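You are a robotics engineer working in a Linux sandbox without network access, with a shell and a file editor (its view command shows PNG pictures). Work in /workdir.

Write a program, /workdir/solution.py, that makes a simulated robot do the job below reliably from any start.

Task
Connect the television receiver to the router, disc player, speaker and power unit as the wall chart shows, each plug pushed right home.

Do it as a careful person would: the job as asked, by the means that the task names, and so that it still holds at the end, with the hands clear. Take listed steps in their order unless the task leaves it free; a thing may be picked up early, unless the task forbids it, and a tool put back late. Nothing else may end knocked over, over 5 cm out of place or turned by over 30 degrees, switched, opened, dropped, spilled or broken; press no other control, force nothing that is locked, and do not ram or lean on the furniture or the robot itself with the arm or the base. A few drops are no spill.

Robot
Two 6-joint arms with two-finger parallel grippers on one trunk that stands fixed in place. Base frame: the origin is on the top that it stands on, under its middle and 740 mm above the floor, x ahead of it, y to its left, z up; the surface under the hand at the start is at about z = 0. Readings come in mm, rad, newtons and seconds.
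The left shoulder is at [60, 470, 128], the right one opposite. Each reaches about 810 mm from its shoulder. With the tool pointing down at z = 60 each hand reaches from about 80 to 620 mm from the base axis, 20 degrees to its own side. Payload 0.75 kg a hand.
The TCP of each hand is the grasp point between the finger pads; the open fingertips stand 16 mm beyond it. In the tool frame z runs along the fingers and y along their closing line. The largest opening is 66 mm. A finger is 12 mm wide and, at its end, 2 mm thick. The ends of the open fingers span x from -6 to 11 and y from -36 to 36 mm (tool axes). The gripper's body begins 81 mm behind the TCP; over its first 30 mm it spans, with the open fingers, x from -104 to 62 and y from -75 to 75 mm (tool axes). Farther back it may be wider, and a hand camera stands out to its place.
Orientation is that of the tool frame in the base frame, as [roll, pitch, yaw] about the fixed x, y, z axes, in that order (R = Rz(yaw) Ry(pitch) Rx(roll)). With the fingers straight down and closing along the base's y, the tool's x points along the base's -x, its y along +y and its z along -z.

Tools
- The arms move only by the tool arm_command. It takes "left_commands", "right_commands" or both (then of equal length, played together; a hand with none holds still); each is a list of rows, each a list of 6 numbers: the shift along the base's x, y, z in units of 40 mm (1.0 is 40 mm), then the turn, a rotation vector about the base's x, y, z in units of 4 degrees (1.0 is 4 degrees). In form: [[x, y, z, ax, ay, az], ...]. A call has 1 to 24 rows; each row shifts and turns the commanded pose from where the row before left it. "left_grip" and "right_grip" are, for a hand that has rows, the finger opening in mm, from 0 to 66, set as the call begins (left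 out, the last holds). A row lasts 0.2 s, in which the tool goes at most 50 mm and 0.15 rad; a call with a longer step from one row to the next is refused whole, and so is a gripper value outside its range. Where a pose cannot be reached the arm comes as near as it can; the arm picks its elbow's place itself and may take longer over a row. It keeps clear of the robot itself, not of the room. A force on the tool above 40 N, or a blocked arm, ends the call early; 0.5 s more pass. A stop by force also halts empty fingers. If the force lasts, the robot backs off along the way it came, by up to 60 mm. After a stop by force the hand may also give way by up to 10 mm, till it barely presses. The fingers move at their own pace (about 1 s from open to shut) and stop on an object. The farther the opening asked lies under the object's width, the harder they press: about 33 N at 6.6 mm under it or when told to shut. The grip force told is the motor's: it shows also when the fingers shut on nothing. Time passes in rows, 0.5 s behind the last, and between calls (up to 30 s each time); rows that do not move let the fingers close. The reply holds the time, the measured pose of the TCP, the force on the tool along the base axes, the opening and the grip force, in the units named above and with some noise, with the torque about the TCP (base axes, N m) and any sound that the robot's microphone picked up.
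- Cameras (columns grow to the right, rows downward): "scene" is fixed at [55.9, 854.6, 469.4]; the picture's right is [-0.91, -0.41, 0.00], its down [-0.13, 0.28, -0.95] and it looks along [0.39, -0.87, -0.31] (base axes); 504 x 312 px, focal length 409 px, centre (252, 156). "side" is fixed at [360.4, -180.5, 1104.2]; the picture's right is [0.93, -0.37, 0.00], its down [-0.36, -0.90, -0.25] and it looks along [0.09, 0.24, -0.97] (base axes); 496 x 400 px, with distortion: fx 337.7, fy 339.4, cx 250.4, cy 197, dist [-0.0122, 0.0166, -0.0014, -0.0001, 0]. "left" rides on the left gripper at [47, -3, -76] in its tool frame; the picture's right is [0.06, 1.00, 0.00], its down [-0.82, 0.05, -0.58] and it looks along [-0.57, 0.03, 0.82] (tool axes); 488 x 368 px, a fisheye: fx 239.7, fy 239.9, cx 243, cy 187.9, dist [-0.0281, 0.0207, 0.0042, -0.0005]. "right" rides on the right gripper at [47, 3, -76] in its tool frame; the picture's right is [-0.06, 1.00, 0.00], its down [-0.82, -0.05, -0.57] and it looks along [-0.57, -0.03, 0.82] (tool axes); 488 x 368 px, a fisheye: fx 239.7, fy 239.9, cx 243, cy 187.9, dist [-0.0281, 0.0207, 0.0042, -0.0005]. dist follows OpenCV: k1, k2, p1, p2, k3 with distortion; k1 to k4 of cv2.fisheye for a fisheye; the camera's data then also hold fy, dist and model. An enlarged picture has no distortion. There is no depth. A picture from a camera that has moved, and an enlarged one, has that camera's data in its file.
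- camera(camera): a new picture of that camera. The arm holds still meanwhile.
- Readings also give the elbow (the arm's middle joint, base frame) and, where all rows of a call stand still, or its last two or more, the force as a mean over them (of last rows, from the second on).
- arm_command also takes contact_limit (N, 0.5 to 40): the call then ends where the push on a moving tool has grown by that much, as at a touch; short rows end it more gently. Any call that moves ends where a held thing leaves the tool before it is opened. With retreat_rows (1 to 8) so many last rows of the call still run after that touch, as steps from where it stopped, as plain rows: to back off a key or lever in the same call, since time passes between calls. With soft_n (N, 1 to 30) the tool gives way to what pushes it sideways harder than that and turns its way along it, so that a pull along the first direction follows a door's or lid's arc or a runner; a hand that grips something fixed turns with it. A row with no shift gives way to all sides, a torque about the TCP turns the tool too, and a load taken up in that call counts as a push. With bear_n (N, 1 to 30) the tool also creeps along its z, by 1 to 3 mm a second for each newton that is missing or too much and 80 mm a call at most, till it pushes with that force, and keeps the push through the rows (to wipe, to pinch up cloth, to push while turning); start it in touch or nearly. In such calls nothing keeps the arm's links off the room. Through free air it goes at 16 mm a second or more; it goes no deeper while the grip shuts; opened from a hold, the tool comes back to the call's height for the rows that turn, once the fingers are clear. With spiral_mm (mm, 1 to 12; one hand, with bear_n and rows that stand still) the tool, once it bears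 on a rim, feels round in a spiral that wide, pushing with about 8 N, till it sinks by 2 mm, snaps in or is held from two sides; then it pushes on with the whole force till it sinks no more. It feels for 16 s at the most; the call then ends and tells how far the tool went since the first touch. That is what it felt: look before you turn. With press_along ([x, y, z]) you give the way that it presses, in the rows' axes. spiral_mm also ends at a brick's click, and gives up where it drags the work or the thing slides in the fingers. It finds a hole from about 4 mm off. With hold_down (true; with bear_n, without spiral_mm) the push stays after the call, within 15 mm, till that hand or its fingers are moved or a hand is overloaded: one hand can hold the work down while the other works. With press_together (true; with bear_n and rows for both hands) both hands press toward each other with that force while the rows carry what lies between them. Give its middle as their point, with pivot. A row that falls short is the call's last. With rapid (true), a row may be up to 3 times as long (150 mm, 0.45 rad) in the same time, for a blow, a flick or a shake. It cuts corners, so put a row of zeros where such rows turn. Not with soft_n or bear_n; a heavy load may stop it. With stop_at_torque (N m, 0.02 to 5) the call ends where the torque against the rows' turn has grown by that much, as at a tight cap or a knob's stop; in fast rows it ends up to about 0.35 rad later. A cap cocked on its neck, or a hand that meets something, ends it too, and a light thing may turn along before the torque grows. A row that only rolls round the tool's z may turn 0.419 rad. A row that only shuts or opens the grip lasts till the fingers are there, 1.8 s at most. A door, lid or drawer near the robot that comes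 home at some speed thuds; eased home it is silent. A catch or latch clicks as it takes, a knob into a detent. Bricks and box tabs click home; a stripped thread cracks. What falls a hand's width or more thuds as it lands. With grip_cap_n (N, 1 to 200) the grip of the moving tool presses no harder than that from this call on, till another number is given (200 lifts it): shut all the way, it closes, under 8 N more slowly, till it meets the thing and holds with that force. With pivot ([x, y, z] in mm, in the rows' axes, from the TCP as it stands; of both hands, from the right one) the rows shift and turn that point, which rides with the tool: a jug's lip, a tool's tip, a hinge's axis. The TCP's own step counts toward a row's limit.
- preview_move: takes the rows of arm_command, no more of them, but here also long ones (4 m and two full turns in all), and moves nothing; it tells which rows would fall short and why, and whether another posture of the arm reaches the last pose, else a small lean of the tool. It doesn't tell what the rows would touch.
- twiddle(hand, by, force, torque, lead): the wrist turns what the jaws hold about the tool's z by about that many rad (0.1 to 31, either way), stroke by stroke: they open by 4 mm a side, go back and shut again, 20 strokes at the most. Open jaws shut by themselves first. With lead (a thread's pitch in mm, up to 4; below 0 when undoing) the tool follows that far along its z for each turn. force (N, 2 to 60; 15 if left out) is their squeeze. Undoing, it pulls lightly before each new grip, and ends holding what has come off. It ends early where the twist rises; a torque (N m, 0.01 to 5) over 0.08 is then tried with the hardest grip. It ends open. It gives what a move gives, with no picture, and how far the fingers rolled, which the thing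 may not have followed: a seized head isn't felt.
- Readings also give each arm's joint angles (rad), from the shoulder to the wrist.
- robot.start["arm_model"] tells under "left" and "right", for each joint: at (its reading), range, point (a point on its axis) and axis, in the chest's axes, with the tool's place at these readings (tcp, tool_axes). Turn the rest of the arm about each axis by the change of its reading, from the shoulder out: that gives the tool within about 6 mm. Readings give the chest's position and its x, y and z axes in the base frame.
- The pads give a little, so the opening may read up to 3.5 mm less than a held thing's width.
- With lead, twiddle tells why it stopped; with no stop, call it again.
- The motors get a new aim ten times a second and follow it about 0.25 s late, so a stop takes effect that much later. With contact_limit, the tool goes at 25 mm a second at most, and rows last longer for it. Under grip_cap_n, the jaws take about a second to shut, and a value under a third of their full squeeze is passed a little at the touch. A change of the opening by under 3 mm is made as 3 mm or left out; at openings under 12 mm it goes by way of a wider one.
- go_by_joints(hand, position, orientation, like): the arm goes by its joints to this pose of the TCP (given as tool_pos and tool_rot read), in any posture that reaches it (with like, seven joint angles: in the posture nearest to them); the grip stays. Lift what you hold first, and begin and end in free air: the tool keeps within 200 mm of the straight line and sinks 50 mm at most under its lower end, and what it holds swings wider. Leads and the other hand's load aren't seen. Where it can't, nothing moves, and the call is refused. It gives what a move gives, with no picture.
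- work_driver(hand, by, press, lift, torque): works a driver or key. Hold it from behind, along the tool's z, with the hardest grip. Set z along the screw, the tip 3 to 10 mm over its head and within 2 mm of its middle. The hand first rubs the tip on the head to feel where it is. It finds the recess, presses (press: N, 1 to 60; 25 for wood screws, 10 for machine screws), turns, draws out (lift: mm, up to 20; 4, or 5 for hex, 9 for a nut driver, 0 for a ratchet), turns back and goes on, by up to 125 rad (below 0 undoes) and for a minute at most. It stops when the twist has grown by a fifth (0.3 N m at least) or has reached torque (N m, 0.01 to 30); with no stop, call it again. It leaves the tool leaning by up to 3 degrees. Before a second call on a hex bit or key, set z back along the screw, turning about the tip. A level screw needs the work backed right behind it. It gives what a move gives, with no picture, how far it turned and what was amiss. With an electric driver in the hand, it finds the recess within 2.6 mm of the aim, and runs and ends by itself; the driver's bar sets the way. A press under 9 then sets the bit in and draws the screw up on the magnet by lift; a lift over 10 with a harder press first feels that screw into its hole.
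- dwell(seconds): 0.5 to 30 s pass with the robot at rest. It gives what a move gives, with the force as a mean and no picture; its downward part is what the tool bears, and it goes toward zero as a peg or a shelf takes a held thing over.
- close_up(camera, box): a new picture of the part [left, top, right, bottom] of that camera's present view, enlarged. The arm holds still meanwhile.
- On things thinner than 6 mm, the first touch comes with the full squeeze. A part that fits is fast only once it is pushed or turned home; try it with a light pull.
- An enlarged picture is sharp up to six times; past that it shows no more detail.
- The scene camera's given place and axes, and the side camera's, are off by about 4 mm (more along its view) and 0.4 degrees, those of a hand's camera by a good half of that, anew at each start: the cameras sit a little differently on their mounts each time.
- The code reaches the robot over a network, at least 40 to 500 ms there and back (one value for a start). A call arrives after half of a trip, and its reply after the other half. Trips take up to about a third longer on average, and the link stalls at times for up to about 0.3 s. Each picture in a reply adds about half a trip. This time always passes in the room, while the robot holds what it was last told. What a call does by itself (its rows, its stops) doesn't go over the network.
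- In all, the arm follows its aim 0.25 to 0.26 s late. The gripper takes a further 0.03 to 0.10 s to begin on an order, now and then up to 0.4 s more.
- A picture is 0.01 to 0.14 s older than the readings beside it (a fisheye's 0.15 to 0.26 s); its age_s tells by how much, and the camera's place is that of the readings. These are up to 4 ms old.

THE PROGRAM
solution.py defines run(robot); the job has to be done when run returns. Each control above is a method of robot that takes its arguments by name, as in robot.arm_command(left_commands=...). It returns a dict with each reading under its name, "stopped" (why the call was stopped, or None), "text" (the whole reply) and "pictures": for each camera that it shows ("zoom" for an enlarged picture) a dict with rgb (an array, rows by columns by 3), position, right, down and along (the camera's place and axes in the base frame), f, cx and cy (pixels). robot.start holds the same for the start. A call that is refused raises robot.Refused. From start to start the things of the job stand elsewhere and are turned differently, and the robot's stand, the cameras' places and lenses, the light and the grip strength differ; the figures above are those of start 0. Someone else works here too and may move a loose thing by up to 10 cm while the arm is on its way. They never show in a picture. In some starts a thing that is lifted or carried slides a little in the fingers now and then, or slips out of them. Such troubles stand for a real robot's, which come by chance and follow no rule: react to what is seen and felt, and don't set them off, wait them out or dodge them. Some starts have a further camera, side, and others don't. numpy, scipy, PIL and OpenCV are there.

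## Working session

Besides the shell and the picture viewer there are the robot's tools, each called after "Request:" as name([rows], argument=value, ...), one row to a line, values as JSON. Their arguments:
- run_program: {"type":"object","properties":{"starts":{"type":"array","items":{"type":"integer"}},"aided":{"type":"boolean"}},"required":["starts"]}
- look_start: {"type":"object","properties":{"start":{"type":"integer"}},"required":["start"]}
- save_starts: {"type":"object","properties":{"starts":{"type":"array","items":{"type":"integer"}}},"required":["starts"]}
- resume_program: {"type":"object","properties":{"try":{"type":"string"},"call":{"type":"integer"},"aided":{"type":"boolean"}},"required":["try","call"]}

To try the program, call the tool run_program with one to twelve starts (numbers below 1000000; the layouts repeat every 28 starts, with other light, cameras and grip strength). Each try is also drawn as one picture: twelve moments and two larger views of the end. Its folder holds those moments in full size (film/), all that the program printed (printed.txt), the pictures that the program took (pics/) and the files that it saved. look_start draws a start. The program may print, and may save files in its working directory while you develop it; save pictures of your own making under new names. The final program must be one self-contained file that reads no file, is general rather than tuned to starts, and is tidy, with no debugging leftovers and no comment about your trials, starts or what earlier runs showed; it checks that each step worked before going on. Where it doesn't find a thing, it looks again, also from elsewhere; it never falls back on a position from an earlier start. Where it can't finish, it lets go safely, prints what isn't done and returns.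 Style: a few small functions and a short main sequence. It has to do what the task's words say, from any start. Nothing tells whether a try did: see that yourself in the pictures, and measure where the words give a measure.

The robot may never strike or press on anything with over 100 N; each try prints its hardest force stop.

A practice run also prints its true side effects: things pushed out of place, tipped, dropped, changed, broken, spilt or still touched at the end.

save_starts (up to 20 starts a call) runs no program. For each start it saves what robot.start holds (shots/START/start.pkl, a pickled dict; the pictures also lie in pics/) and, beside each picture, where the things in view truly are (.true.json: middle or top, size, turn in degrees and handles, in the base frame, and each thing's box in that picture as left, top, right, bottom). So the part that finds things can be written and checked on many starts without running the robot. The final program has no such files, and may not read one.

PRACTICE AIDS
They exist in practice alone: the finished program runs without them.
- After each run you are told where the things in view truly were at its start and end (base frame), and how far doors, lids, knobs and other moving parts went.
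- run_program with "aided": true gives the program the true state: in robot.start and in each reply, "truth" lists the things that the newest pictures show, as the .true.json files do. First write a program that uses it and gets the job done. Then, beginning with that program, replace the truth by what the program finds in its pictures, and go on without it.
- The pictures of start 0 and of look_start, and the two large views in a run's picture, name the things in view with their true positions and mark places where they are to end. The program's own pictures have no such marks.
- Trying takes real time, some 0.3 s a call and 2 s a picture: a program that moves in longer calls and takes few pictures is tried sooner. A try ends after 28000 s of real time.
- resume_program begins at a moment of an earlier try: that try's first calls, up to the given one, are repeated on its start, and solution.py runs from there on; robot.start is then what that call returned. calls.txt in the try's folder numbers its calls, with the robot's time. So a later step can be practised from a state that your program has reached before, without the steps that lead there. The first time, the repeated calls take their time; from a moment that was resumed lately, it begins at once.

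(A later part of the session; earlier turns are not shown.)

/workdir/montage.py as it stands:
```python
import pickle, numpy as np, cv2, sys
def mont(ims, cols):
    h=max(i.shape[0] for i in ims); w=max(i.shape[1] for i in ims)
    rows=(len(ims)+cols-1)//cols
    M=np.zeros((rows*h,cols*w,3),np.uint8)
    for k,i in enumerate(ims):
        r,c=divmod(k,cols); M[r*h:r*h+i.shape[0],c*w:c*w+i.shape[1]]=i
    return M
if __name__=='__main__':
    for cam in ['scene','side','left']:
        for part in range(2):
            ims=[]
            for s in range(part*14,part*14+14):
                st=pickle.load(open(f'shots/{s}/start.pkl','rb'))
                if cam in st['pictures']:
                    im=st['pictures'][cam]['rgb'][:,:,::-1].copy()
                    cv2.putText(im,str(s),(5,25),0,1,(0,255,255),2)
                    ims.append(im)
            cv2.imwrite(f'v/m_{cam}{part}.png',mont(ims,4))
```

Request:
run_program(starts=[1,2,3,4,5,6], aided=true)

```text
start 1: the program ran to its end; ended at 23 s after 22 calls; force stops 0; side effects: none; picture: runs/006_start1/film.png
truly, at the start (base frame, mm): network lead middle [256.0, 151.0, 3.0]; network plug middle [374.0, 199.0, 7.0], turned -92.0 degrees; network plug middle [370.0, 95.0, 7.0], turned -92.0 degrees; video lead middle [230.0, 287.0, 3.0]; video plug middle [336.0, 355.0, 6.0], turned -82.0 degrees; video plug middle [351.0, 252.0, 6.0], turned -82.0 degrees; audio lead middle [315.0, -164.0, 3.0]; audio plug middle [441.0, -186.0, 6.0], turned -124.0 degrees; audio plug middle [383.0, -272.0, 6.0], turned -124.0 degrees; power lead middle [316.0, -16.0, 3.0]; power plug middle [432.0, 33.0, 7.0], turned -92.0 degrees; power plug middle [429.0, -72.0, 7.0], turned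 -92.0 degrees; speaker middle [574.0, -192.0, 85.0], turned -90.0 degrees; disc player middle [574.0, 238.0, 43.0], turned -90.0 degrees; router middle [574.0, 362.0, 80.0], turned -90.0 degrees; receiver middle [574.0, 5.0, 45.0], turned -90.0 degrees
truly, at the end (base frame, mm): network lead middle [256.0, 151.0, 3.0]; network plug middle [374.0, 199.0, 7.0], turned -92.0 degrees; network plug middle [370.0, 95.0, 7.0], turned -92.0 degrees; video lead middle [230.0, 287.0, 3.0]; video plug middle [336.0, 355.0, 6.0], turned -82.0 degrees; video plug middle [351.0, 252.0, 6.0], turned -82.0 degrees; audio lead middle [315.0, -164.0, 3.0]; audio plug middle [441.0, -186.0, 6.0], turned -124.0 degrees; audio plug middle [383.0, -272.0, 6.0], turned -124.0 degrees; power lead middle [316.0, -16.0, 3.0]; power plug middle [432.0, 33.0, 7.0], turned -92.0 degrees; power plug middle [429.0, -72.0, 7.0], turned -92.0 degrees; power unit middle [530.0, -284.0, 45.0], turned -90.0 degrees; copper-ended battery middle [295.0, 475.0, 13.0], turned -90.0 degrees; copper-ended battery middle [340.0, 475.0, 13.0], turned -90.0 degrees; speaker middle [574.0, -192.0, 85.0], turned -90.0 degrees

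start 2: the program ran to its end; ended at 23 s after 22 calls; force stops 0; side effects: none; picture: runs/006_start2/film.png
truly, at the start (base frame, mm): network lead middle [270.0, 52.0, 3.0]; network plug middle [365.0, 136.0, 7.0], turned -73.0 degrees; network plug middle [396.0, 37.0, 7.0], turned -73.0 degrees; video lead middle [192.0, 112.0, 4.0]; video plug middle [292.0, 187.0, 6.0], turned -78.0 degrees; video plug middle [314.0, 86.0, 6.0], turned -78.0 degrees; audio lead middle [248.0, -225.0, 4.0]; audio plug middle [373.0, -212.0, 6.0], turned -107.0 degrees; audio plug middle [345.0, -309.0, 6.0], turned -107.0 degrees; power lead middle [230.0, -115.0, 4.0]; power plug middle [338.0, -48.0, 7.0], turned -83.0 degrees; power plug middle [347.0, -148.0, 7.0], turned -81.0 degrees; speaker middle [524.0, -242.0, 85.0], turned -90.0 degrees; disc player middle [524.0, 188.0, 43.0], turned -90.0 degrees; receiver middle [524.0, -45.0, 45.0], turned -90.0 degrees; router middle [507.0, 316.0, 80.0], turned -89.0 degrees
truly, at the end (base frame, mm): network lead middle [270.0, 52.0, 3.0]; network plug middle [365.0, 136.0, 7.0], turned -73.0 degrees; network plug middle [396.0, 37.0, 7.0], turned -73.0 degrees; video lead middle [192.0, 112.0, 4.0]; video plug middle [292.0, 187.0, 6.0], turned -78.0 degrees; video plug middle [314.0, 86.0, 6.0], turned -78.0 degrees; audio lead middle [248.0, -225.0, 4.0]; audio plug middle [373.0, -212.0, 6.0], turned -107.0 degrees; audio plug middle [345.0, -309.0, 6.0], turned -107.0 degrees; power lead middle [230.0, -115.0, 4.0]; power plug middle [338.0, -48.0, 7.0], turned -83.0 degrees; power plug middle [347.0, -148.0, 7.0], turned -81.0 degrees; speaker middle [524.0, -242.0, 85.0], turned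 -90.0 degrees; copper-ended battery middle [245.0, 425.0, 13.0], turned -90.0 degrees; copper-ended battery middle [290.0, 425.0, 13.0], turned -90.0 degrees; battery rest middle [305.0, 425.0, 9.0], turned -90.0 degrees

start 3: the program ran to its end; ended at 27 s after 22 calls; force stops 0; side effects: none; picture: runs/006_start3/film.png
truly, at the start (base frame, mm): network lead middle [254.0, 54.0, 3.0]; network plug middle [332.0, 154.0, 7.0], turned -61.0 degrees; network plug middle [381.0, 63.0, 7.0], turned -65.0 degrees; video lead middle [305.0, 324.0, 3.0]; video plug middle [430.0, 321.0, 6.0], turned -116.0 degrees; video plug middle [385.0, 228.0, 6.0], turned -116.0 degrees; audio lead middle [193.0, -149.0, 3.0]; audio plug middle [290.0, -66.0, 6.0], turned -74.0 degrees; audio plug middle [320.0, -166.0, 6.0], turned -74.0 degrees; power lead middle [312.0, -54.0, 3.0]; power plug middle [436.0, -36.0, 7.0], turned -106.0 degrees; power plug middle [407.0, -135.0, 7.0], turned -106.0 degrees; speaker middle [574.0, -192.0, 85.0], turned -90.0 degrees; receiver middle [574.0, 5.0, 45.0], turned -90.0 degrees; disc player middle [574.0, 238.0, 43.0], turned -90.0 degrees; power unit middle [574.0, -282.0, 45.0], turned -90.0 degrees
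truly, at the end (base frame, mm): network lead middle [254.0, 54.0, 3.0]; network plug middle [332.0, 154.0, 7.0], turned -61.0 degrees; network plug middle [381.0, 63.0, 7.0], turned -65.0 degrees; video lead middle [305.0, 324.0, 3.0]; video plug middle [430.0, 321.0, 6.0], turned -116.0 degrees; video plug middle [385.0, 228.0, 6.0], turned -116.0 degrees; audio lead middle [193.0, -149.0, 3.0]; audio plug middle [290.0, -66.0, 6.0], turned -74.0 degrees; audio plug middle [320.0, -166.0, 6.0], turned -74.0 degrees; power lead middle [312.0, -54.0, 3.0]; power plug middle [436.0, -36.0, 7.0], turned -106.0 degrees; power plug middle [407.0, -135.0, 7.0], turned -106.0 degrees; copper-ended battery middle [295.0, 475.0, 13.0], turned -90.0 degrees; speaker middle [574.0, -192.0, 85.0], turned -90.0 degrees; copper-ended battery middle [340.0, 475.0, 13.0], turned -90.0 degrees; battery rest middle [355.0, 475.0, 9.0], turned -90.0 degrees

start 4: the program ran to its end; ended at 18 s after 22 calls; force stops 0; side effects: none; picture: runs/006_start4/film.png
truly, at the start (base frame, mm): network lead middle [207.0, -43.0, 4.0]; network plug middle [326.0, -28.0, 7.0], turned -111.0 degrees; network plug middle [311.0, -123.0, 7.0], turned -108.0 degrees; video lead middle [227.0, 111.0, 3.0]; video plug middle [365.0, 132.0, 6.0], turned -93.0 degrees; video plug middle [305.0, 26.0, 6.0], turned -107.0 degrees; audio lead middle [305.0, -318.0, 3.0]; audio plug middle [430.0, -295.0, 6.0], turned -104.0 degrees; audio plug middle [406.0, -396.0, 6.0], turned -104.0 degrees; power lead middle [279.0, -115.0, 3.0]; power plug middle [396.0, -69.0, 7.0], turned -93.0 degrees; power plug middle [390.0, -173.0, 7.0], turned -93.0 degrees; speaker middle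 [574.0, -292.0, 85.0], turned -90.0 degrees; power unit middle [552.0, -392.0, 45.0], turned -94.0 degrees; receiver middle [574.0, -95.0, 45.0], turned -90.0 degrees; disc player middle [574.0, 138.0, 43.0], turned -90.0 degrees
truly, at the end (base frame, mm): network lead middle [207.0, -43.0, 4.0]; network plug middle [326.0, -28.0, 7.0], turned -111.0 degrees; network plug middle [311.0, -123.0, 7.0], turned -108.0 degrees; video lead middle [227.0, 111.0, 3.0]; video plug middle [365.0, 132.0, 6.0], turned -93.0 degrees; video plug middle [305.0, 26.0, 6.0], turned -107.0 degrees; audio lead middle [305.0, -318.0, 3.0]; audio plug middle [430.0, -295.0, 6.0], turned -104.0 degrees; audio plug middle [406.0, -396.0, 6.0], turned -104.0 degrees; power lead middle [279.0, -115.0, 3.0]; power plug middle [396.0, -69.0, 7.0], turned -93.0 degrees; power plug middle [390.0, -173.0, 7.0], turned -93.0 degrees; copper-ended battery middle [295.0, 375.0, 13.0], turned -90.0 degrees; speaker middle [574.0, -292.0, 85.0], turned -90.0 degrees; copper-ended battery middle [340.0, 375.0, 13.0], turned -90.0 degrees; battery rest middle [355.0, 375.0, 9.0], turned -90.0 degrees

start 5: the program ran to its end; ended at 22 s after 22 calls; force stops 0; side effects: none; picture: runs/006_start5/film.png
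truly, at the start (base frame, mm): network lead middle [207.0, 21.0, 3.0]; network plug middle [321.0, 78.0, 7.0], turned -88.0 degrees; network plug middle [325.0, -26.0, 7.0], turned -88.0 degrees; video lead middle [297.0, 299.0, 3.0]; video plug middle [381.0, 392.0, 6.0], turned -67.0 degrees; video plug middle [422.0, 296.0, 6.0], turned -67.0 degrees; audio lead middle [246.0, -212.0, 4.0]; audio plug middle [351.0, -139.0, 6.0], turned -78.0 degrees; audio plug middle [370.0, -240.0, 6.0], turned -79.0 degrees; power lead middle [309.0, -144.0, 3.0]; power plug middle [394.0, -52.0, 7.0], turned -67.0 degrees; power plug middle [434.0, -148.0, 7.0], turned -67.0 degrees; speaker middle [574.0, -192.0, 85.0], turned -90.0 degrees; receiver middle [574.0, 5.0, 45.0], turned -90.0 degrees; disc player middle [574.0, 238.0, 43.0], turned -90.0 degrees; router middle [543.0, 383.0, 80.0], turned -77.0 degrees
truly, at the end (base frame, mm): network lead middle [207.0, 21.0, 3.0]; network plug middle [321.0, 78.0, 7.0], turned -88.0 degrees; network plug middle [325.0, -26.0, 7.0], turned -88.0 degrees; video lead middle [297.0, 299.0, 3.0]; video plug middle [381.0, 392.0, 6.0], turned -67.0 degrees; video plug middle [422.0, 296.0, 6.0], turned -67.0 degrees; audio lead middle [246.0, -212.0, 4.0]; audio plug middle [351.0, -139.0, 6.0], turned -78.0 degrees; audio plug middle [370.0, -240.0, 6.0], turned -79.0 degrees; power lead middle [309.0, -144.0, 3.0]; power plug middle [394.0, -52.0, 7.0], turned -67.0 degrees; power plug middle [434.0, -148.0, 7.0], turned -67.0 degrees; copper-ended battery middle [295.0, 475.0, 13.0], turned -90.0 degrees; copper-ended battery middle [340.0, 475.0, 13.0], turned -90.0 degrees; speaker middle [574.0, -192.0, 85.0], turned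 -90.0 degrees; router middle [543.0, 383.0, 80.0], turned -77.0 degrees

start 6: the program ran to its end; ended at 17 s after 22 calls; force stops 0; side effects: none; picture: runs/006_start6/film.png
truly, at the start (base frame, mm): network lead middle [230.0, 104.0, 3.0]; network plug middle [357.0, 94.0, 7.0], turned -118.0 degrees; network plug middle [306.0, 4.0, 7.0], turned -118.0 degrees; video lead middle [149.0, 152.0, 4.0]; video plug middle [270.0, 185.0, 6.0], turned -101.0 degrees; video plug middle [252.0, 82.0, 6.0], turned -98.0 degrees; audio lead middle [259.0, -314.0, 3.0]; audio plug middle [366.0, -245.0, 6.0], turned -81.0 degrees; audio plug middle [383.0, -347.0, 6.0], turned -81.0 degrees; power lead middle [289.0, -31.0, 3.0]; power plug middle [405.0, 17.0, 7.0], turned -92.0 degrees; power plug middle [401.0, -87.0, 7.0], turned -92.0 degrees; speaker middle [524.0, -242.0, 85.0], turned -90.0 degrees; disc player middle [524.0, 188.0, 43.0], turned -90.0 degrees; receiver middle [524.0, -45.0, 45.0], turned -90.0 degrees; router middle [524.0, 319.0, 80.0], turned -88.0 degrees
truly, at the end (base frame, mm): network lead middle [230.0, 104.0, 3.0]; network plug middle [357.0, 94.0, 7.0], turned -118.0 degrees; network plug middle [306.0, 4.0, 7.0], turned -118.0 degrees; video lead middle [149.0, 152.0, 4.0]; video plug middle [270.0, 185.0, 6.0], turned -101.0 degrees; video plug middle [252.0, 82.0, 6.0], turned -98.0 degrees; audio lead middle [259.0, -314.0, 3.0]; audio plug middle [366.0, -245.0, 6.0], turned -81.0 degrees; audio plug middle [383.0, -347.0, 6.0], turned -81.0 degrees; power lead middle [289.0, -31.0, 3.0]; power plug middle [405.0, 17.0, 7.0], turned -92.0 degrees; power plug middle [401.0, -87.0, 7.0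], turned -92.0 degrees; speaker middle [524.0, -242.0, 85.0], turned -90.0 degrees; copper-ended battery middle [245.0, 425.0, 13.0], turned -90.0 degrees; copper-ended battery middle [290.0, 425.0, 13.0], turned -90.0 degrees; battery rest middle [305.0, 425.0, 9.0], turned -90.0 degrees
```

```bash
cd /workdir; python3 -c "
import glob,cv2,pickle,numpy as np
from montage import mont
ims=[]
for s in range(1,7):
    L=pickle.load(open(f'runs/006_start{s}/log.pkl','rb'))
    z=[l['pictures']['zoom']['rgb'] for l in L if 'zoom' in l['pictures']]
    for i in (2,1,0,3,4,5):
        im=z[i][::-1,::-1,::-1]
        im=(255*(im/255.)**0.7).astype(np.uint8)
        ims.append(cv2.resize(im,(300,300),interpolation=cv2.INTER_AREA))
cv2.imwrite('v/a.png',mont(ims,6))
"
```

```text
(no output)
```

View /workdir/v/a.png

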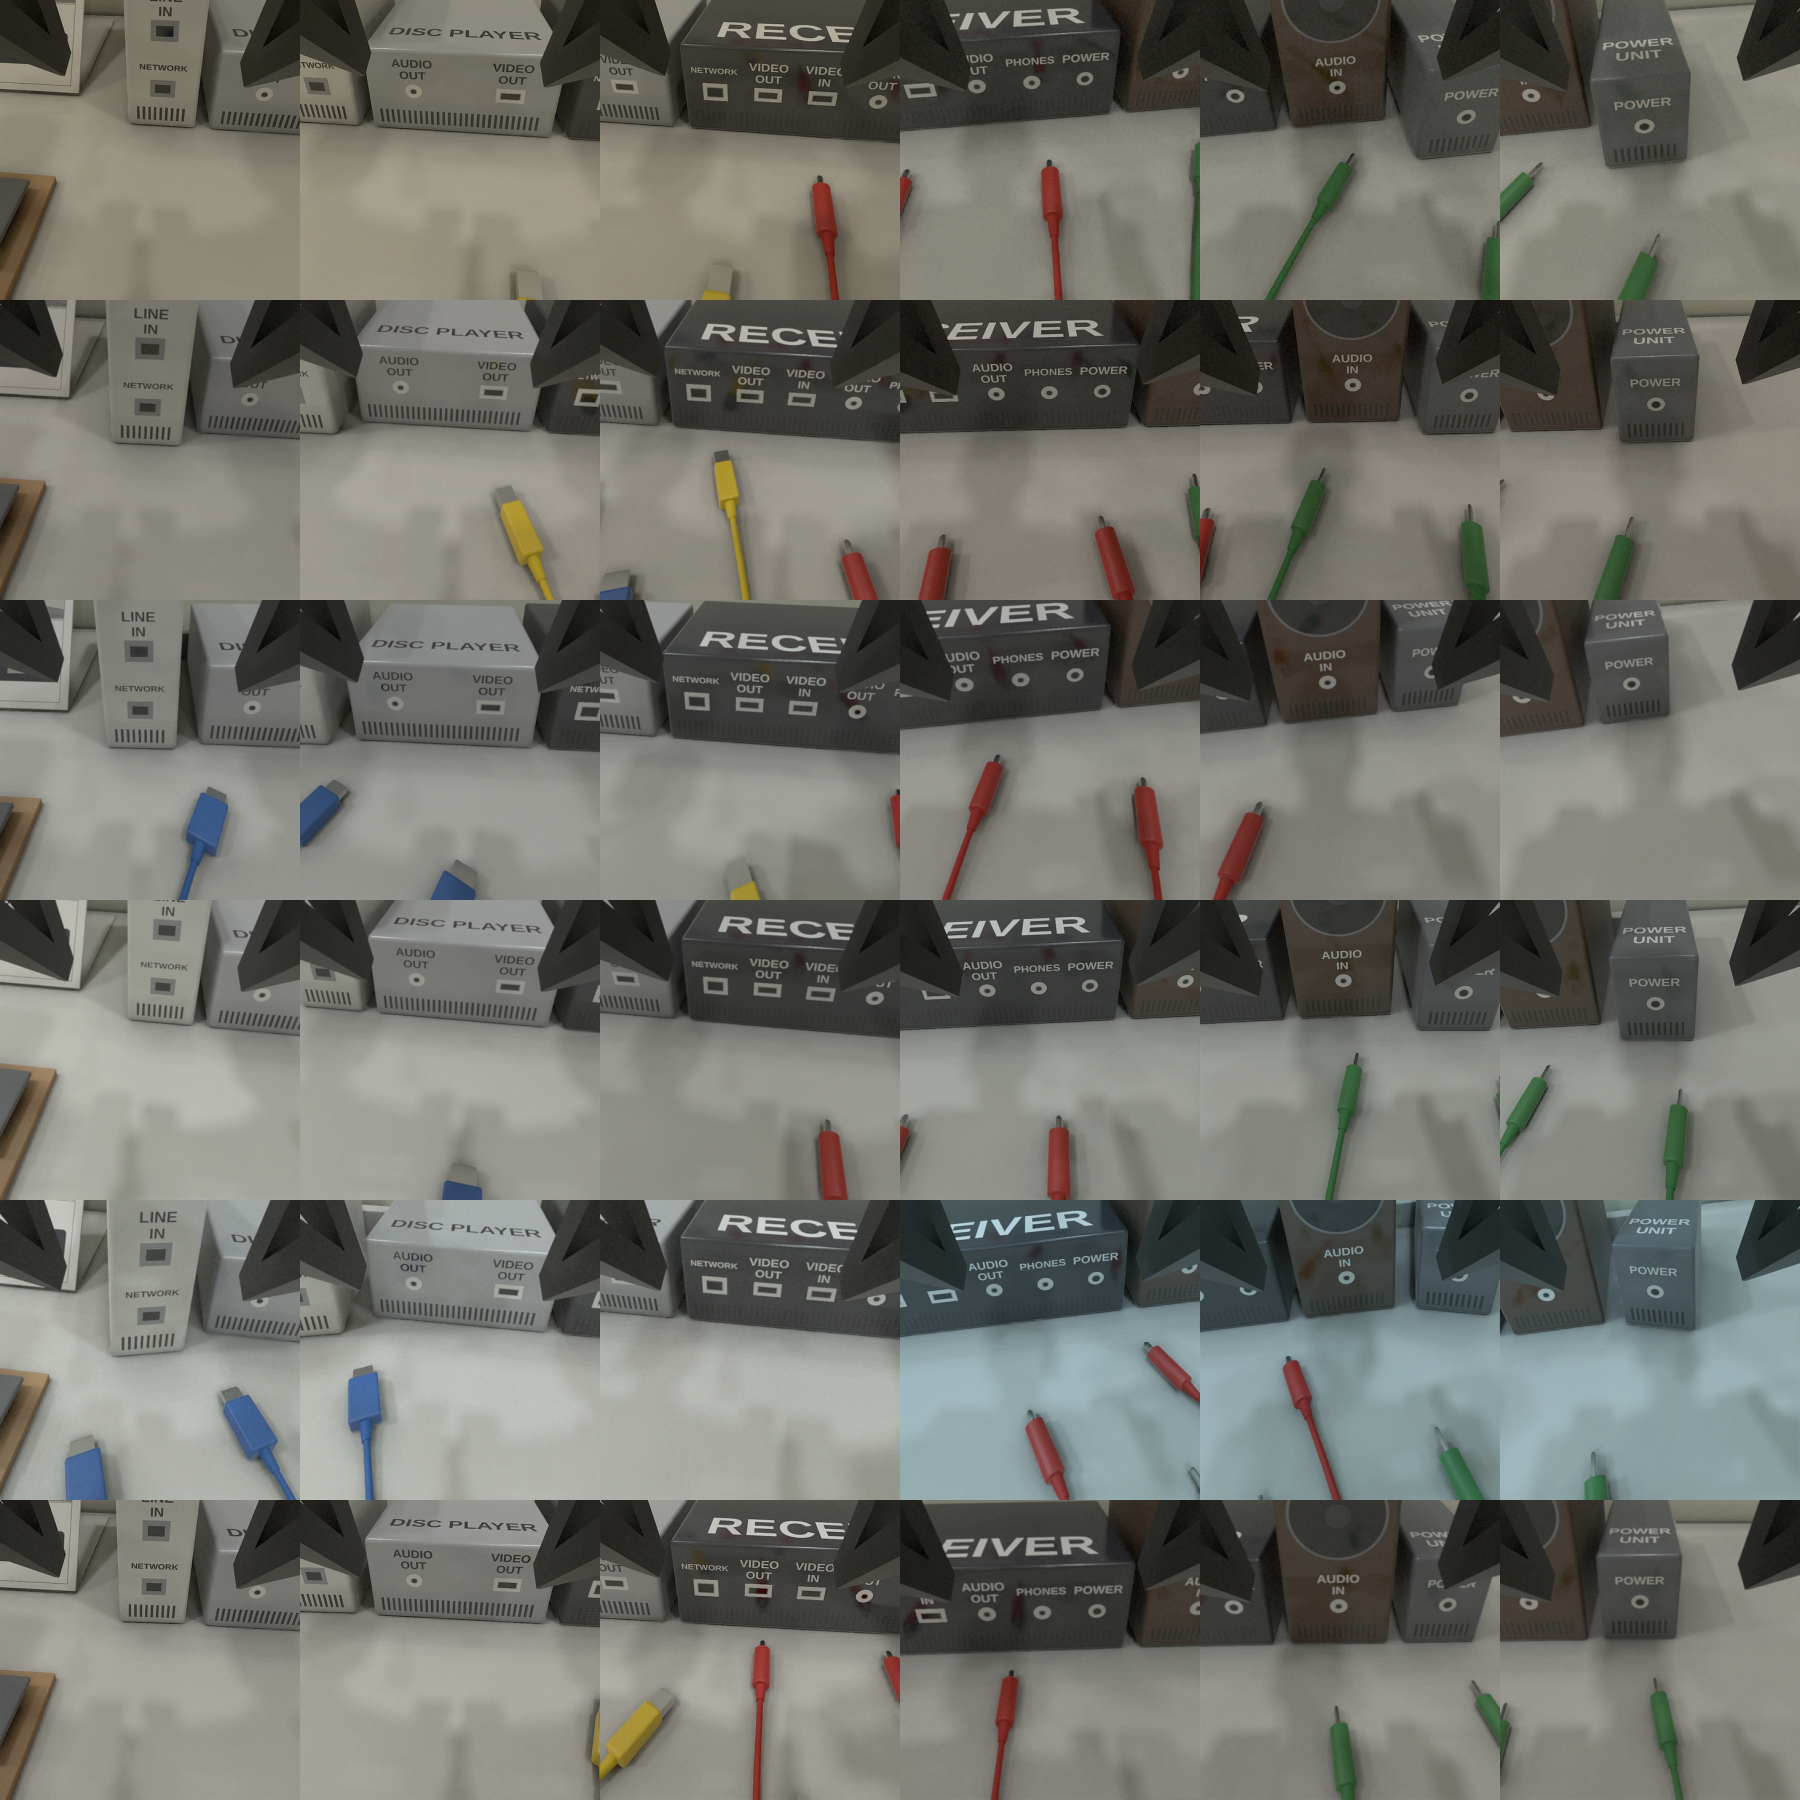

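```bash
cd /workdir; cat > ex_head.py <<'EOF'
import numpy as np, pickle, time
from scipy.spatial.transform import Rotation as Rot

def pose(r,h):
    return np.array(r[h+'_tool_pos']), Rot.from_euler('xyz', r[h+'_tool_rot']).as_matrix()
def tool_R(yaw,lean):
    R0=np.diag([-1.,1,-1])
    return Rot.from_euler('z',yaw,degrees=True).as_matrix()@Rot.from_euler('y',-lean,degrees=True).as_matrix()@R0
class Arm:
    def __init__(s,robot,h):
        s.robot=robot;s.h=h;s.p,s.R=pose(robot.start,h)
    def go(s,p,R,grip=None,**kw):
        d=np.array(p)-s.p; rv=Rot.from_matrix(R@s.R.T).as_rotvec()
        n=int(max(np.ceil(np.linalg.norm(d)/30),np.ceil(np.linalg.norm(rv)/0.1),1))
        rows=[list(d/n/40)+list(np.degrees(rv)/n/4)]*n+[[0]*6]*2
        if grip is not None: kw[s.h+'_grip']=grip
        r=s.robot.arm_command(**{s.h+'_commands':rows},**kw)
        s.p=np.array(p,float);s.R=R
        if r['stopped']: print('stopped',r['stopped'])
        return r
EOF
cat ex_head.py > solution.py; cat >> solution.py <<'EOF'
def run(robot):
    log={}
    x0,y0=499,5
    A={h:Arm(robot,h) for h in ('left','right')}
    def shots(tag,h,boxes):
        log[tag]=[robot.camera(camera=h)]+[robot.close_up(camera=h,box=b) for b in boxes]
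    tiles=[[183,20,303,140],[100,20,220,140],[266,20,386,140],[143,0,343,200]]
    A['right'].go([300,-300,250],tool_R(0,0))
    a=A['left']
    for tag,y,z in (('recL',70,125),('recM',0,125),('disc',233,125),('router',357,125),('router2',357,185)):
        a.go([x0-50,y0+y,z],tool_R(0,62)); shots(tag,'left',tiles)
    # plugs from above and from the side
    a.go([430+10,321-20,70],tool_R(-26,0)); shots('vid_top','left',[[183,30,303,150]])
    a.go([430,321+10,50],tool_R(-26-90,30)); shots('vid_side','left',[[183,20,303,140]])
    a.go([332+20,154+10,70],tool_R(29,0)); shots('net_top','left',[[183,30,303,150]])
    a.go([332,154+10,50],tool_R(29-90,30)); shots('net_side','left',[[183,20,303,140]])
    a.go([300,300,250],tool_R(0,0))
    a=A['right']
    for tag,y,z in (('recR',-70,125),('spk',-197,125),('spk2',-197,190),('pow',-287,125)):
        a.go([x0-50,y0+y,z],tool_R(0,62)); shots(tag,'right',tiles)
    a.go([436+10,-36-5,70],tool_R(-16,0)); shots('pow_top','right',[[183,30,303,150]])
    a.go([320+20,-166+5,70],tool_R(16,0)); shots('aud_top','right',[[183,30,303,150]])
    a.go([320,-166-10,50],tool_R(16+90,30)); shots('aud_side','right',[[183,20,303,140]])
    a.go([330,-150,250],tool_R(90,60))
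    A['left'].go([330,130,200],tool_R(0,0))
    shots('grip','right',[[93,0,393,300]])
    A['left'].go([330,130,200],tool_R(-90,0),grip=13)
    shots('grip2','right',[[93,0,393,300]])
    log['scene']=[robot.camera(camera='scene')]
    pickle.dump(log,open('log.pkl','wb'))
EOF
```

```text
(no output)
```

Request:
run_program(starts=[3], aided=true)

```text
start 3: the program crashed; ended at 40 s after 38 calls; force stops 1, the hardest at 54 N; side effects: none; picture: runs/007_start3/film.png
truly, at the start (base frame, mm): network lead middle [254.0, 54.0, 3.0]; network plug middle [332.0, 154.0, 7.0], turned -61.0 degrees; network plug middle [381.0, 63.0, 7.0], turned -65.0 degrees; video lead middle [305.0, 324.0, 3.0]; video plug middle [430.0, 321.0, 6.0], turned -116.0 degrees; video plug middle [385.0, 228.0, 6.0], turned -116.0 degrees; audio lead middle [193.0, -149.0, 3.0]; audio plug middle [290.0, -66.0, 6.0], turned -74.0 degrees; audio plug middle [320.0, -166.0, 6.0], turned -74.0 degrees; power lead middle [312.0, -54.0, 3.0]; power plug middle [436.0, -36.0, 7.0], turned -106.0 degrees; power plug middle [407.0, -135.0, 7.0], turned -106.0 degrees; speaker middle [574.0, -192.0, 85.0], turned -90.0 degrees; receiver middle [574.0, 5.0, 45.0], turned -90.0 degrees; disc player middle [574.0, 238.0, 43.0], turned -90.0 degrees; power unit middle [574.0, -282.0, 45.0], turned -90.0 degrees
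truly, at the end (base frame, mm): network lead middle [254.0, 54.0, 3.0]; network plug middle [332.0, 154.0, 7.0], turned -61.0 degrees; network plug middle [381.0, 63.0, 7.0], turned -65.0 degrees; video lead middle [305.0, 324.0, 3.0]; video plug middle [430.0, 321.0, 6.0], turned -116.0 degrees; video plug middle [385.0, 228.0, 6.0], turned -116.0 degrees; audio lead middle [193.0, -149.0, 3.0]; audio plug middle [290.0, -66.0, 6.0], turned -74.0 degrees; audio plug middle [320.0, -166.0, 6.0], turned -74.0 degrees; power lead middle [312.0, -54.0, 3.0]; power plug middle [436.0, -36.0, 7.0], turned -106.0 degrees; power plug middle [407.0, -135.0, 7.0], turned -106.0 degrees; router middle [571.0, 361.0, 80.0], turned -80.0 degrees; disc player middle [574.0, 237.0, 43.0], turned -90.0 degrees; battery lid middle [405.0, 475.0, 18.0], turned -90.0 degrees; battery rest middle [355.0, 475.0, 9.0], turned -90.0 degrees
stopped stopped in row 11 (left hand): the force on the tool passed its limit at 54 N (the readings are from after the stop); the commanded pose is now the measured one
Traceback (most recent call last):
  File "solution.py", line 35, in run
    a.go([332+20,154+10,70],tool_R(29,0)); shots('net_top','left',[[183,30,303,150]])
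    ~~~~^^^^^^^^^^^^^^^^^^^^^^^^^^^^^^^^^
  File "solution.py", line 17, in go
    r=s.robot.arm_command(**{s.h+'_commands':rows},**kw)
Refused: the rows must be a list of 1 to 24 entries
```

```bash
cd /workdir; python3 -c "
import glob,cv2,pickle,numpy as np
from montage import mont
L=pickle.load(open(sorted(glob.glob('runs/*_start3'))[-1]+'/log.pkl','rb'))
g=lambda im:(255*(im[::-1,::-1,::-1]/255.)**0.7).astype(np.uint8)
ims=[]
for t in ['vid_top','vid_side','net_top','net_side','pow_top','aud_top','aud_side','grip','grip2']:
    ims.append(g(L[t][-1]['pictures']['zoom']['rgb']))
cv2.imwrite('v/a.png',mont(ims,3))
"
```

```text
Traceback (most recent call last):
  File "<string>", line 4, in <module>
    L=pickle.load(open(sorted(glob.glob('runs/*_start3'))[-1]+'/log.pkl','rb'))
                  ~~~~^^^^^^^^^^^^^^^^^^^^^^^^^^^^^^^^^^^^^^^^^^^^^^^^^^^^^^^^
FileNotFoundError: [Errno 2] No such file or directory: 'runs/007_start3/log.pkl'
```

View /workdir/v/a.png

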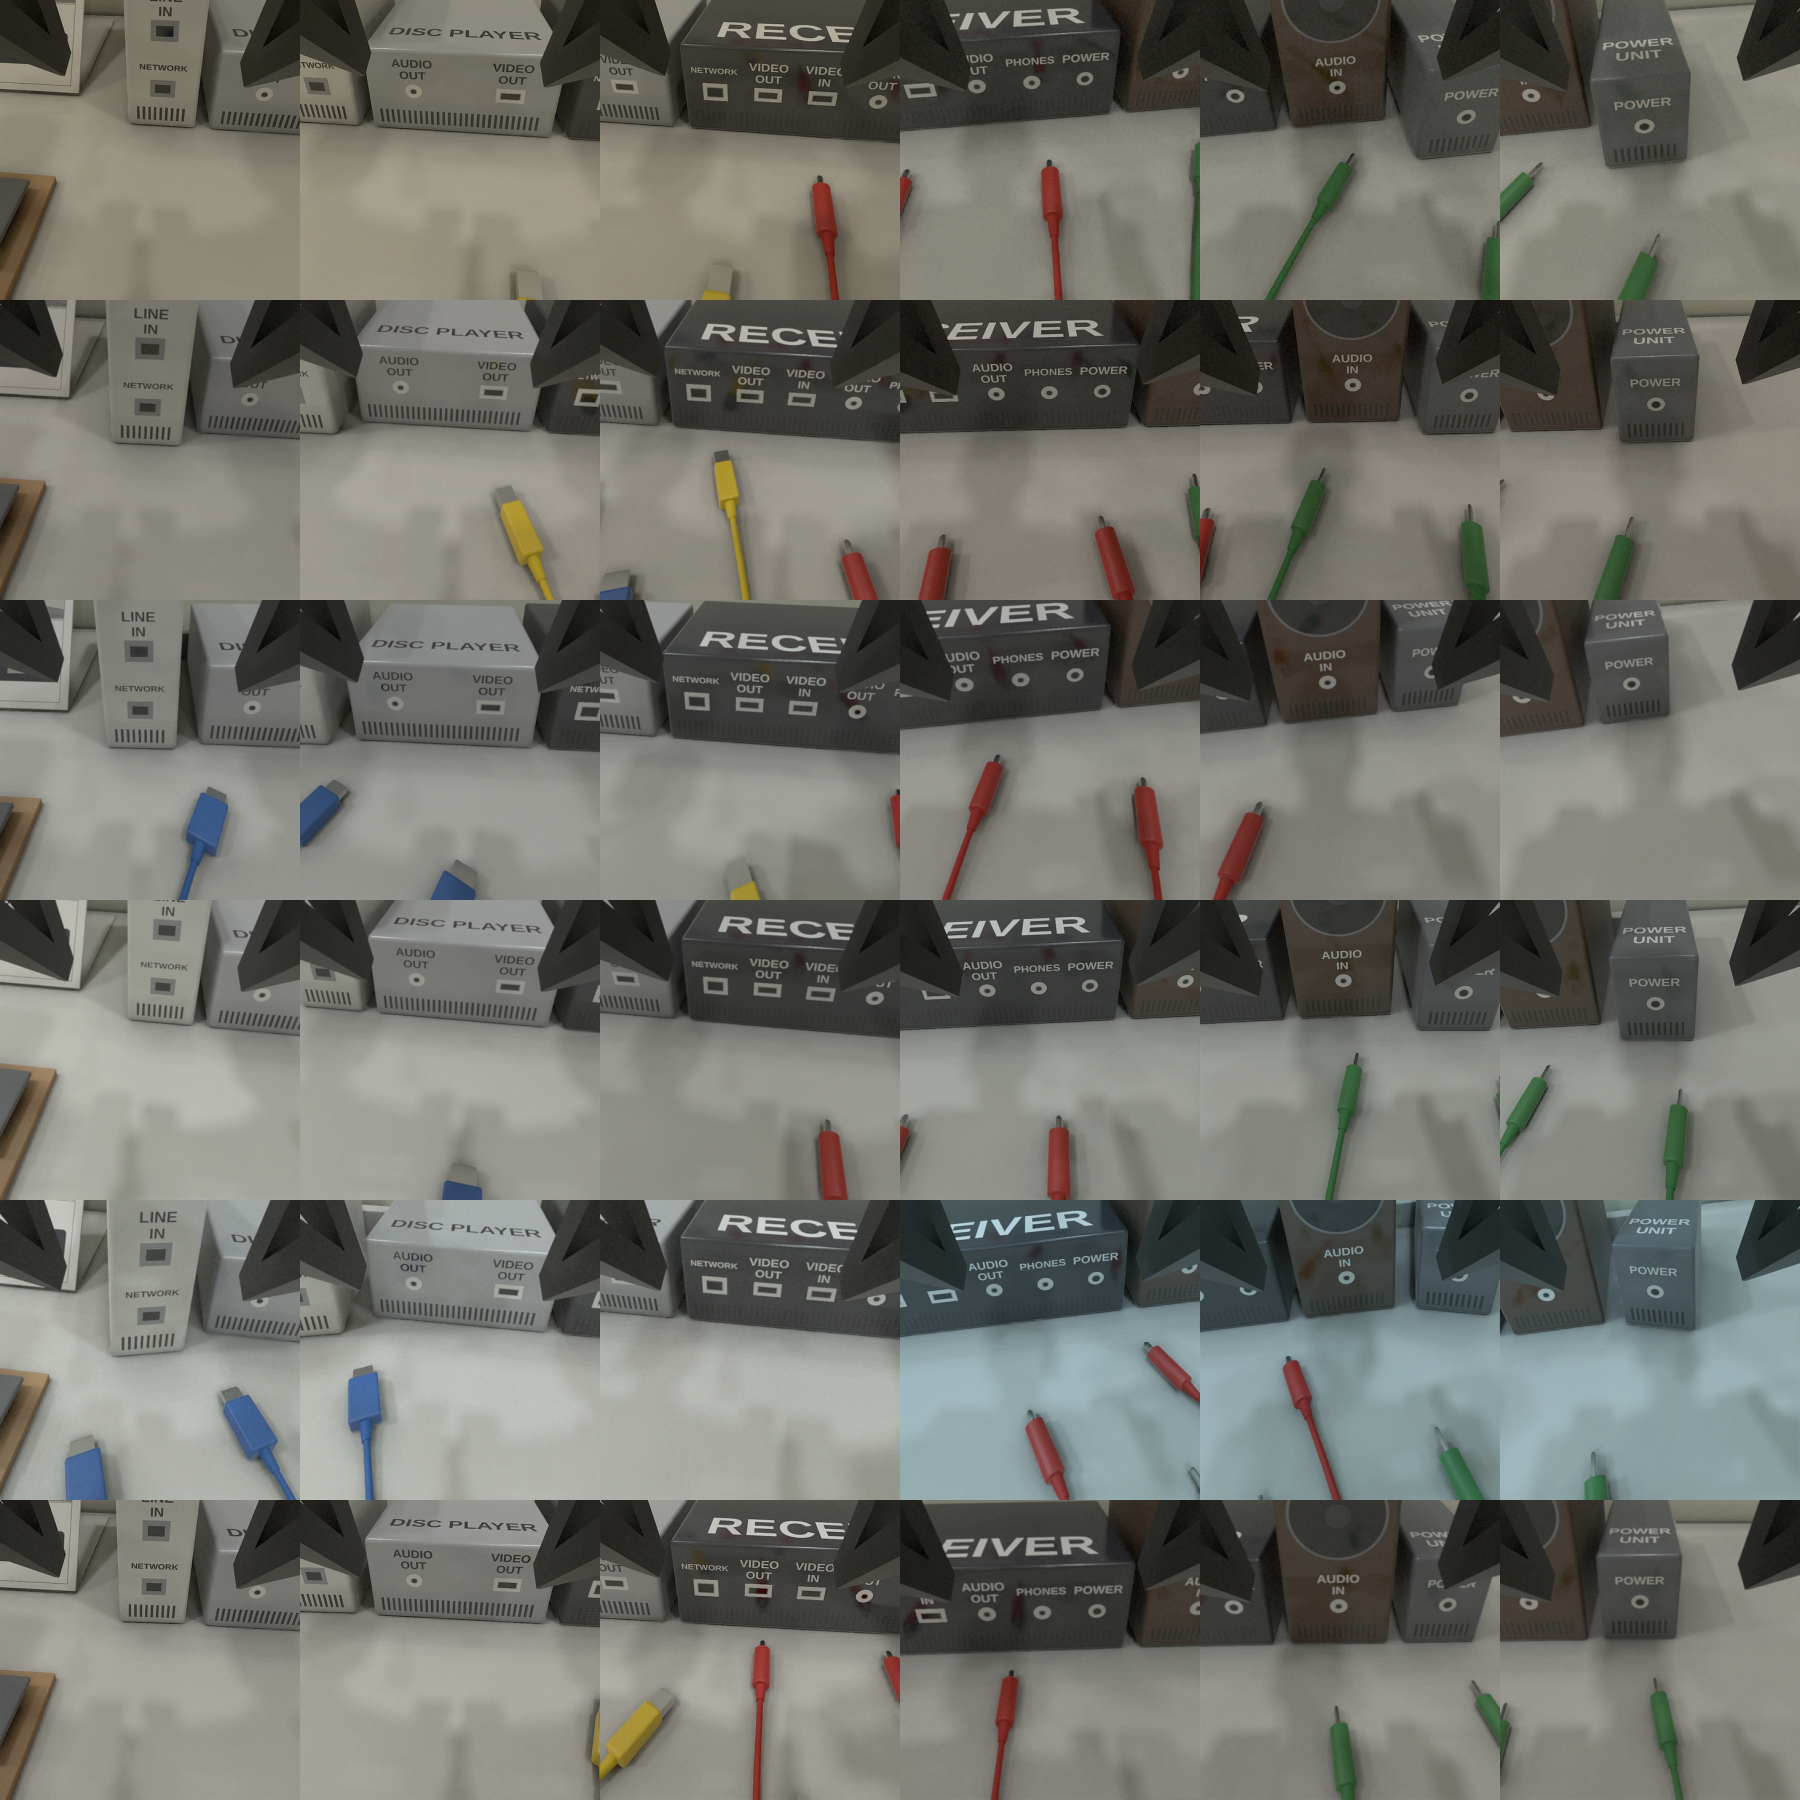

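```bash
cd /workdir; python3 - <<'EOF'
s=open('ex_head.py').read()
s=s.replace("""        r=s.robot.arm_command(**{s.h+'_commands':rows},**kw)
""","""        for i in range(0,len(rows),24):
            r=s.robot.arm_command(**{s.h+'_commands':rows[i:i+24]},**kw)
            if r['stopped']:
                print('stopped',r['stopped']); s.p,s.R=pose(r,s.h); return r
""").replace("        if r['stopped']: print('stopped',r['stopped'])\n","")
open('ex_head.py','w').write(s)
EOF
cat ex_head.py > solution.py; cat >> solution.py <<'EOF'
def run(robot):
    log={}
    x0,y0=499,5
    A={h:Arm(robot,h) for h in ('left','right')}
    def shots(tag,h,boxes):
        log[tag]=[robot.camera(camera=h)]+[robot.close_up(camera=h,box=b) for b in boxes]
        pickle.dump(log,open('log.pkl','wb'))
    tiles=[[183,20,303,140],[100,20,220,140],[266,20,386,140],[143,0,343,200]]
    A['right'].go([300,-300,250],tool_R(0,0))
    a=A['left']
    for tag,y,z in (('recL',70,125),('recM',0,125),('disc',233,125),('router',357,125),('router2',357,185)):
        a.go([x0-50,y0+y,z],tool_R(0,62)); shots(tag,'left',tiles)
    a.go([350,230,150],tool_R(0,0))
    a.go([385+10,228-5,50],tool_R(-26,0)); shots('vid_top','left',[[183,50,303,170]])
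    a.go([385,228-15,50],tool_R(-26-90,30)); shots('vid_side','left',[[183,10,303,130]])
    a.go([332+15,154+10,50],tool_R(29,0)); shots('net_top','left',[[183,50,303,170]])
    a.go([332+5,154-15,50],tool_R(29-90,30)); shots('net_side','left',[[183,10,303,130]])
    a.go([300,300,250],tool_R(0,0))
    a=A['right']
    for tag,y,z in (('recR',-70,125),('spk',-197,125),('spk2',-197,190),('pow',-287,125)):
        a.go([x0-50,y0+y,z],tool_R(0,62)); shots(tag,'right',tiles)
    a.go([350,-36,150],tool_R(0,10))
    a.go([436+10,-36-5,55],tool_R(-16,10)); shots('pow_top','right',[[183,40,303,160]])
    a.go([320+15,-166+5,50],tool_R(16,0)); shots('aud_top','right',[[183,50,303,170]])
    a.go([320,-166+15,50],tool_R(16+90,30)); shots('aud_side','right',[[183,10,303,130]])
    a.go([300,-150,280],tool_R(90,60))
    A['left'].go([300,130,150],tool_R(0,0))
    shots('grip','right',[[113,0,373,260]])
    A['left'].go([300,130,150],tool_R(-90,0),grip=13)
    shots('grip2','right',[[113,0,373,260]])
EOF
```

```text
(no output)
```

Request:
run_program(starts=[3], aided=true)

```text
start 3: the program ran to its end; ended at 113 s after 87 calls; force stops 0; side effects: none; picture: runs/008_start3/film.png
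truly, at the start (base frame, mm): network lead middle [254.0, 54.0, 3.0]; network plug middle [332.0, 154.0, 7.0], turned -61.0 degrees; network plug middle [381.0, 63.0, 7.0], turned -65.0 degrees; video lead middle [305.0, 324.0, 3.0]; video plug middle [430.0, 321.0, 6.0], turned -116.0 degrees; video plug middle [385.0, 228.0, 6.0], turned -116.0 degrees; audio lead middle [193.0, -149.0, 3.0]; audio plug middle [290.0, -66.0, 6.0], turned -74.0 degrees; audio plug middle [320.0, -166.0, 6.0], turned -74.0 degrees; power lead middle [312.0, -54.0, 3.0]; power plug middle [436.0, -36.0, 7.0], turned -106.0 degrees; power plug middle [407.0, -135.0, 7.0], turned -106.0 degrees; speaker middle [574.0, -192.0, 85.0], turned -90.0 degrees; receiver middle [574.0, 5.0, 45.0], turned -90.0 degrees; disc player middle [574.0, 238.0, 43.0], turned -90.0 degrees; power unit middle [574.0, -282.0, 45.0], turned -90.0 degrees
truly, at the end (base frame, mm): network lead middle [254.0, 54.0, 3.0]; network plug middle [332.0, 154.0, 7.0], turned -61.0 degrees; network plug middle [381.0, 63.0, 7.0], turned -65.0 degrees; video lead middle [305.0, 324.0, 3.0]; video plug middle [430.0, 321.0, 6.0], turned -116.0 degrees; video plug middle [385.0, 228.0, 6.0], turned -116.0 degrees; audio lead middle [193.0, -149.0, 3.0]; audio plug middle [290.0, -66.0, 6.0], turned -74.0 degrees; audio plug middle [320.0, -166.0, 6.0], turned -74.0 degrees; power lead middle [312.0, -54.0, 3.0]; power plug middle [436.0, -36.0, 7.0], turned -106.0 degrees; power plug middle [407.0, -135.0, 7.0], turned -106.0 degrees; disc player middle [574.0, 238.0, 43.0], turned -90.0 degrees; receiver middle [574.0, 5.0, 45.0], turned -90.0 degrees; speaker middle [574.0, -192.0, 85.0], turned -90.0 degrees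; router middle [566.0, 372.0, 80.0], turned -89.0 degrees
```

```bash
cd /workdir; rm v/a.png; python3 -c "
import glob,cv2,pickle,numpy as np
from montage import mont
L=pickle.load(open(sorted(glob.glob('runs/*_start3'))[-1]+'/log.pkl','rb'))
g=lambda im:(255*(im[::-1,::-1,::-1]/255.)**0.7).astype(np.uint8)
ims=[]
for t in ['vid_top','vid_side','net_top','net_side','pow_top','aud_top','aud_side','grip','grip2']:
    ims.append(g(L[t][-1]['pictures']['zoom']['rgb']))
cv2.imwrite('v/a.png',mont(ims,3))
"
```

```text
(no output)
```

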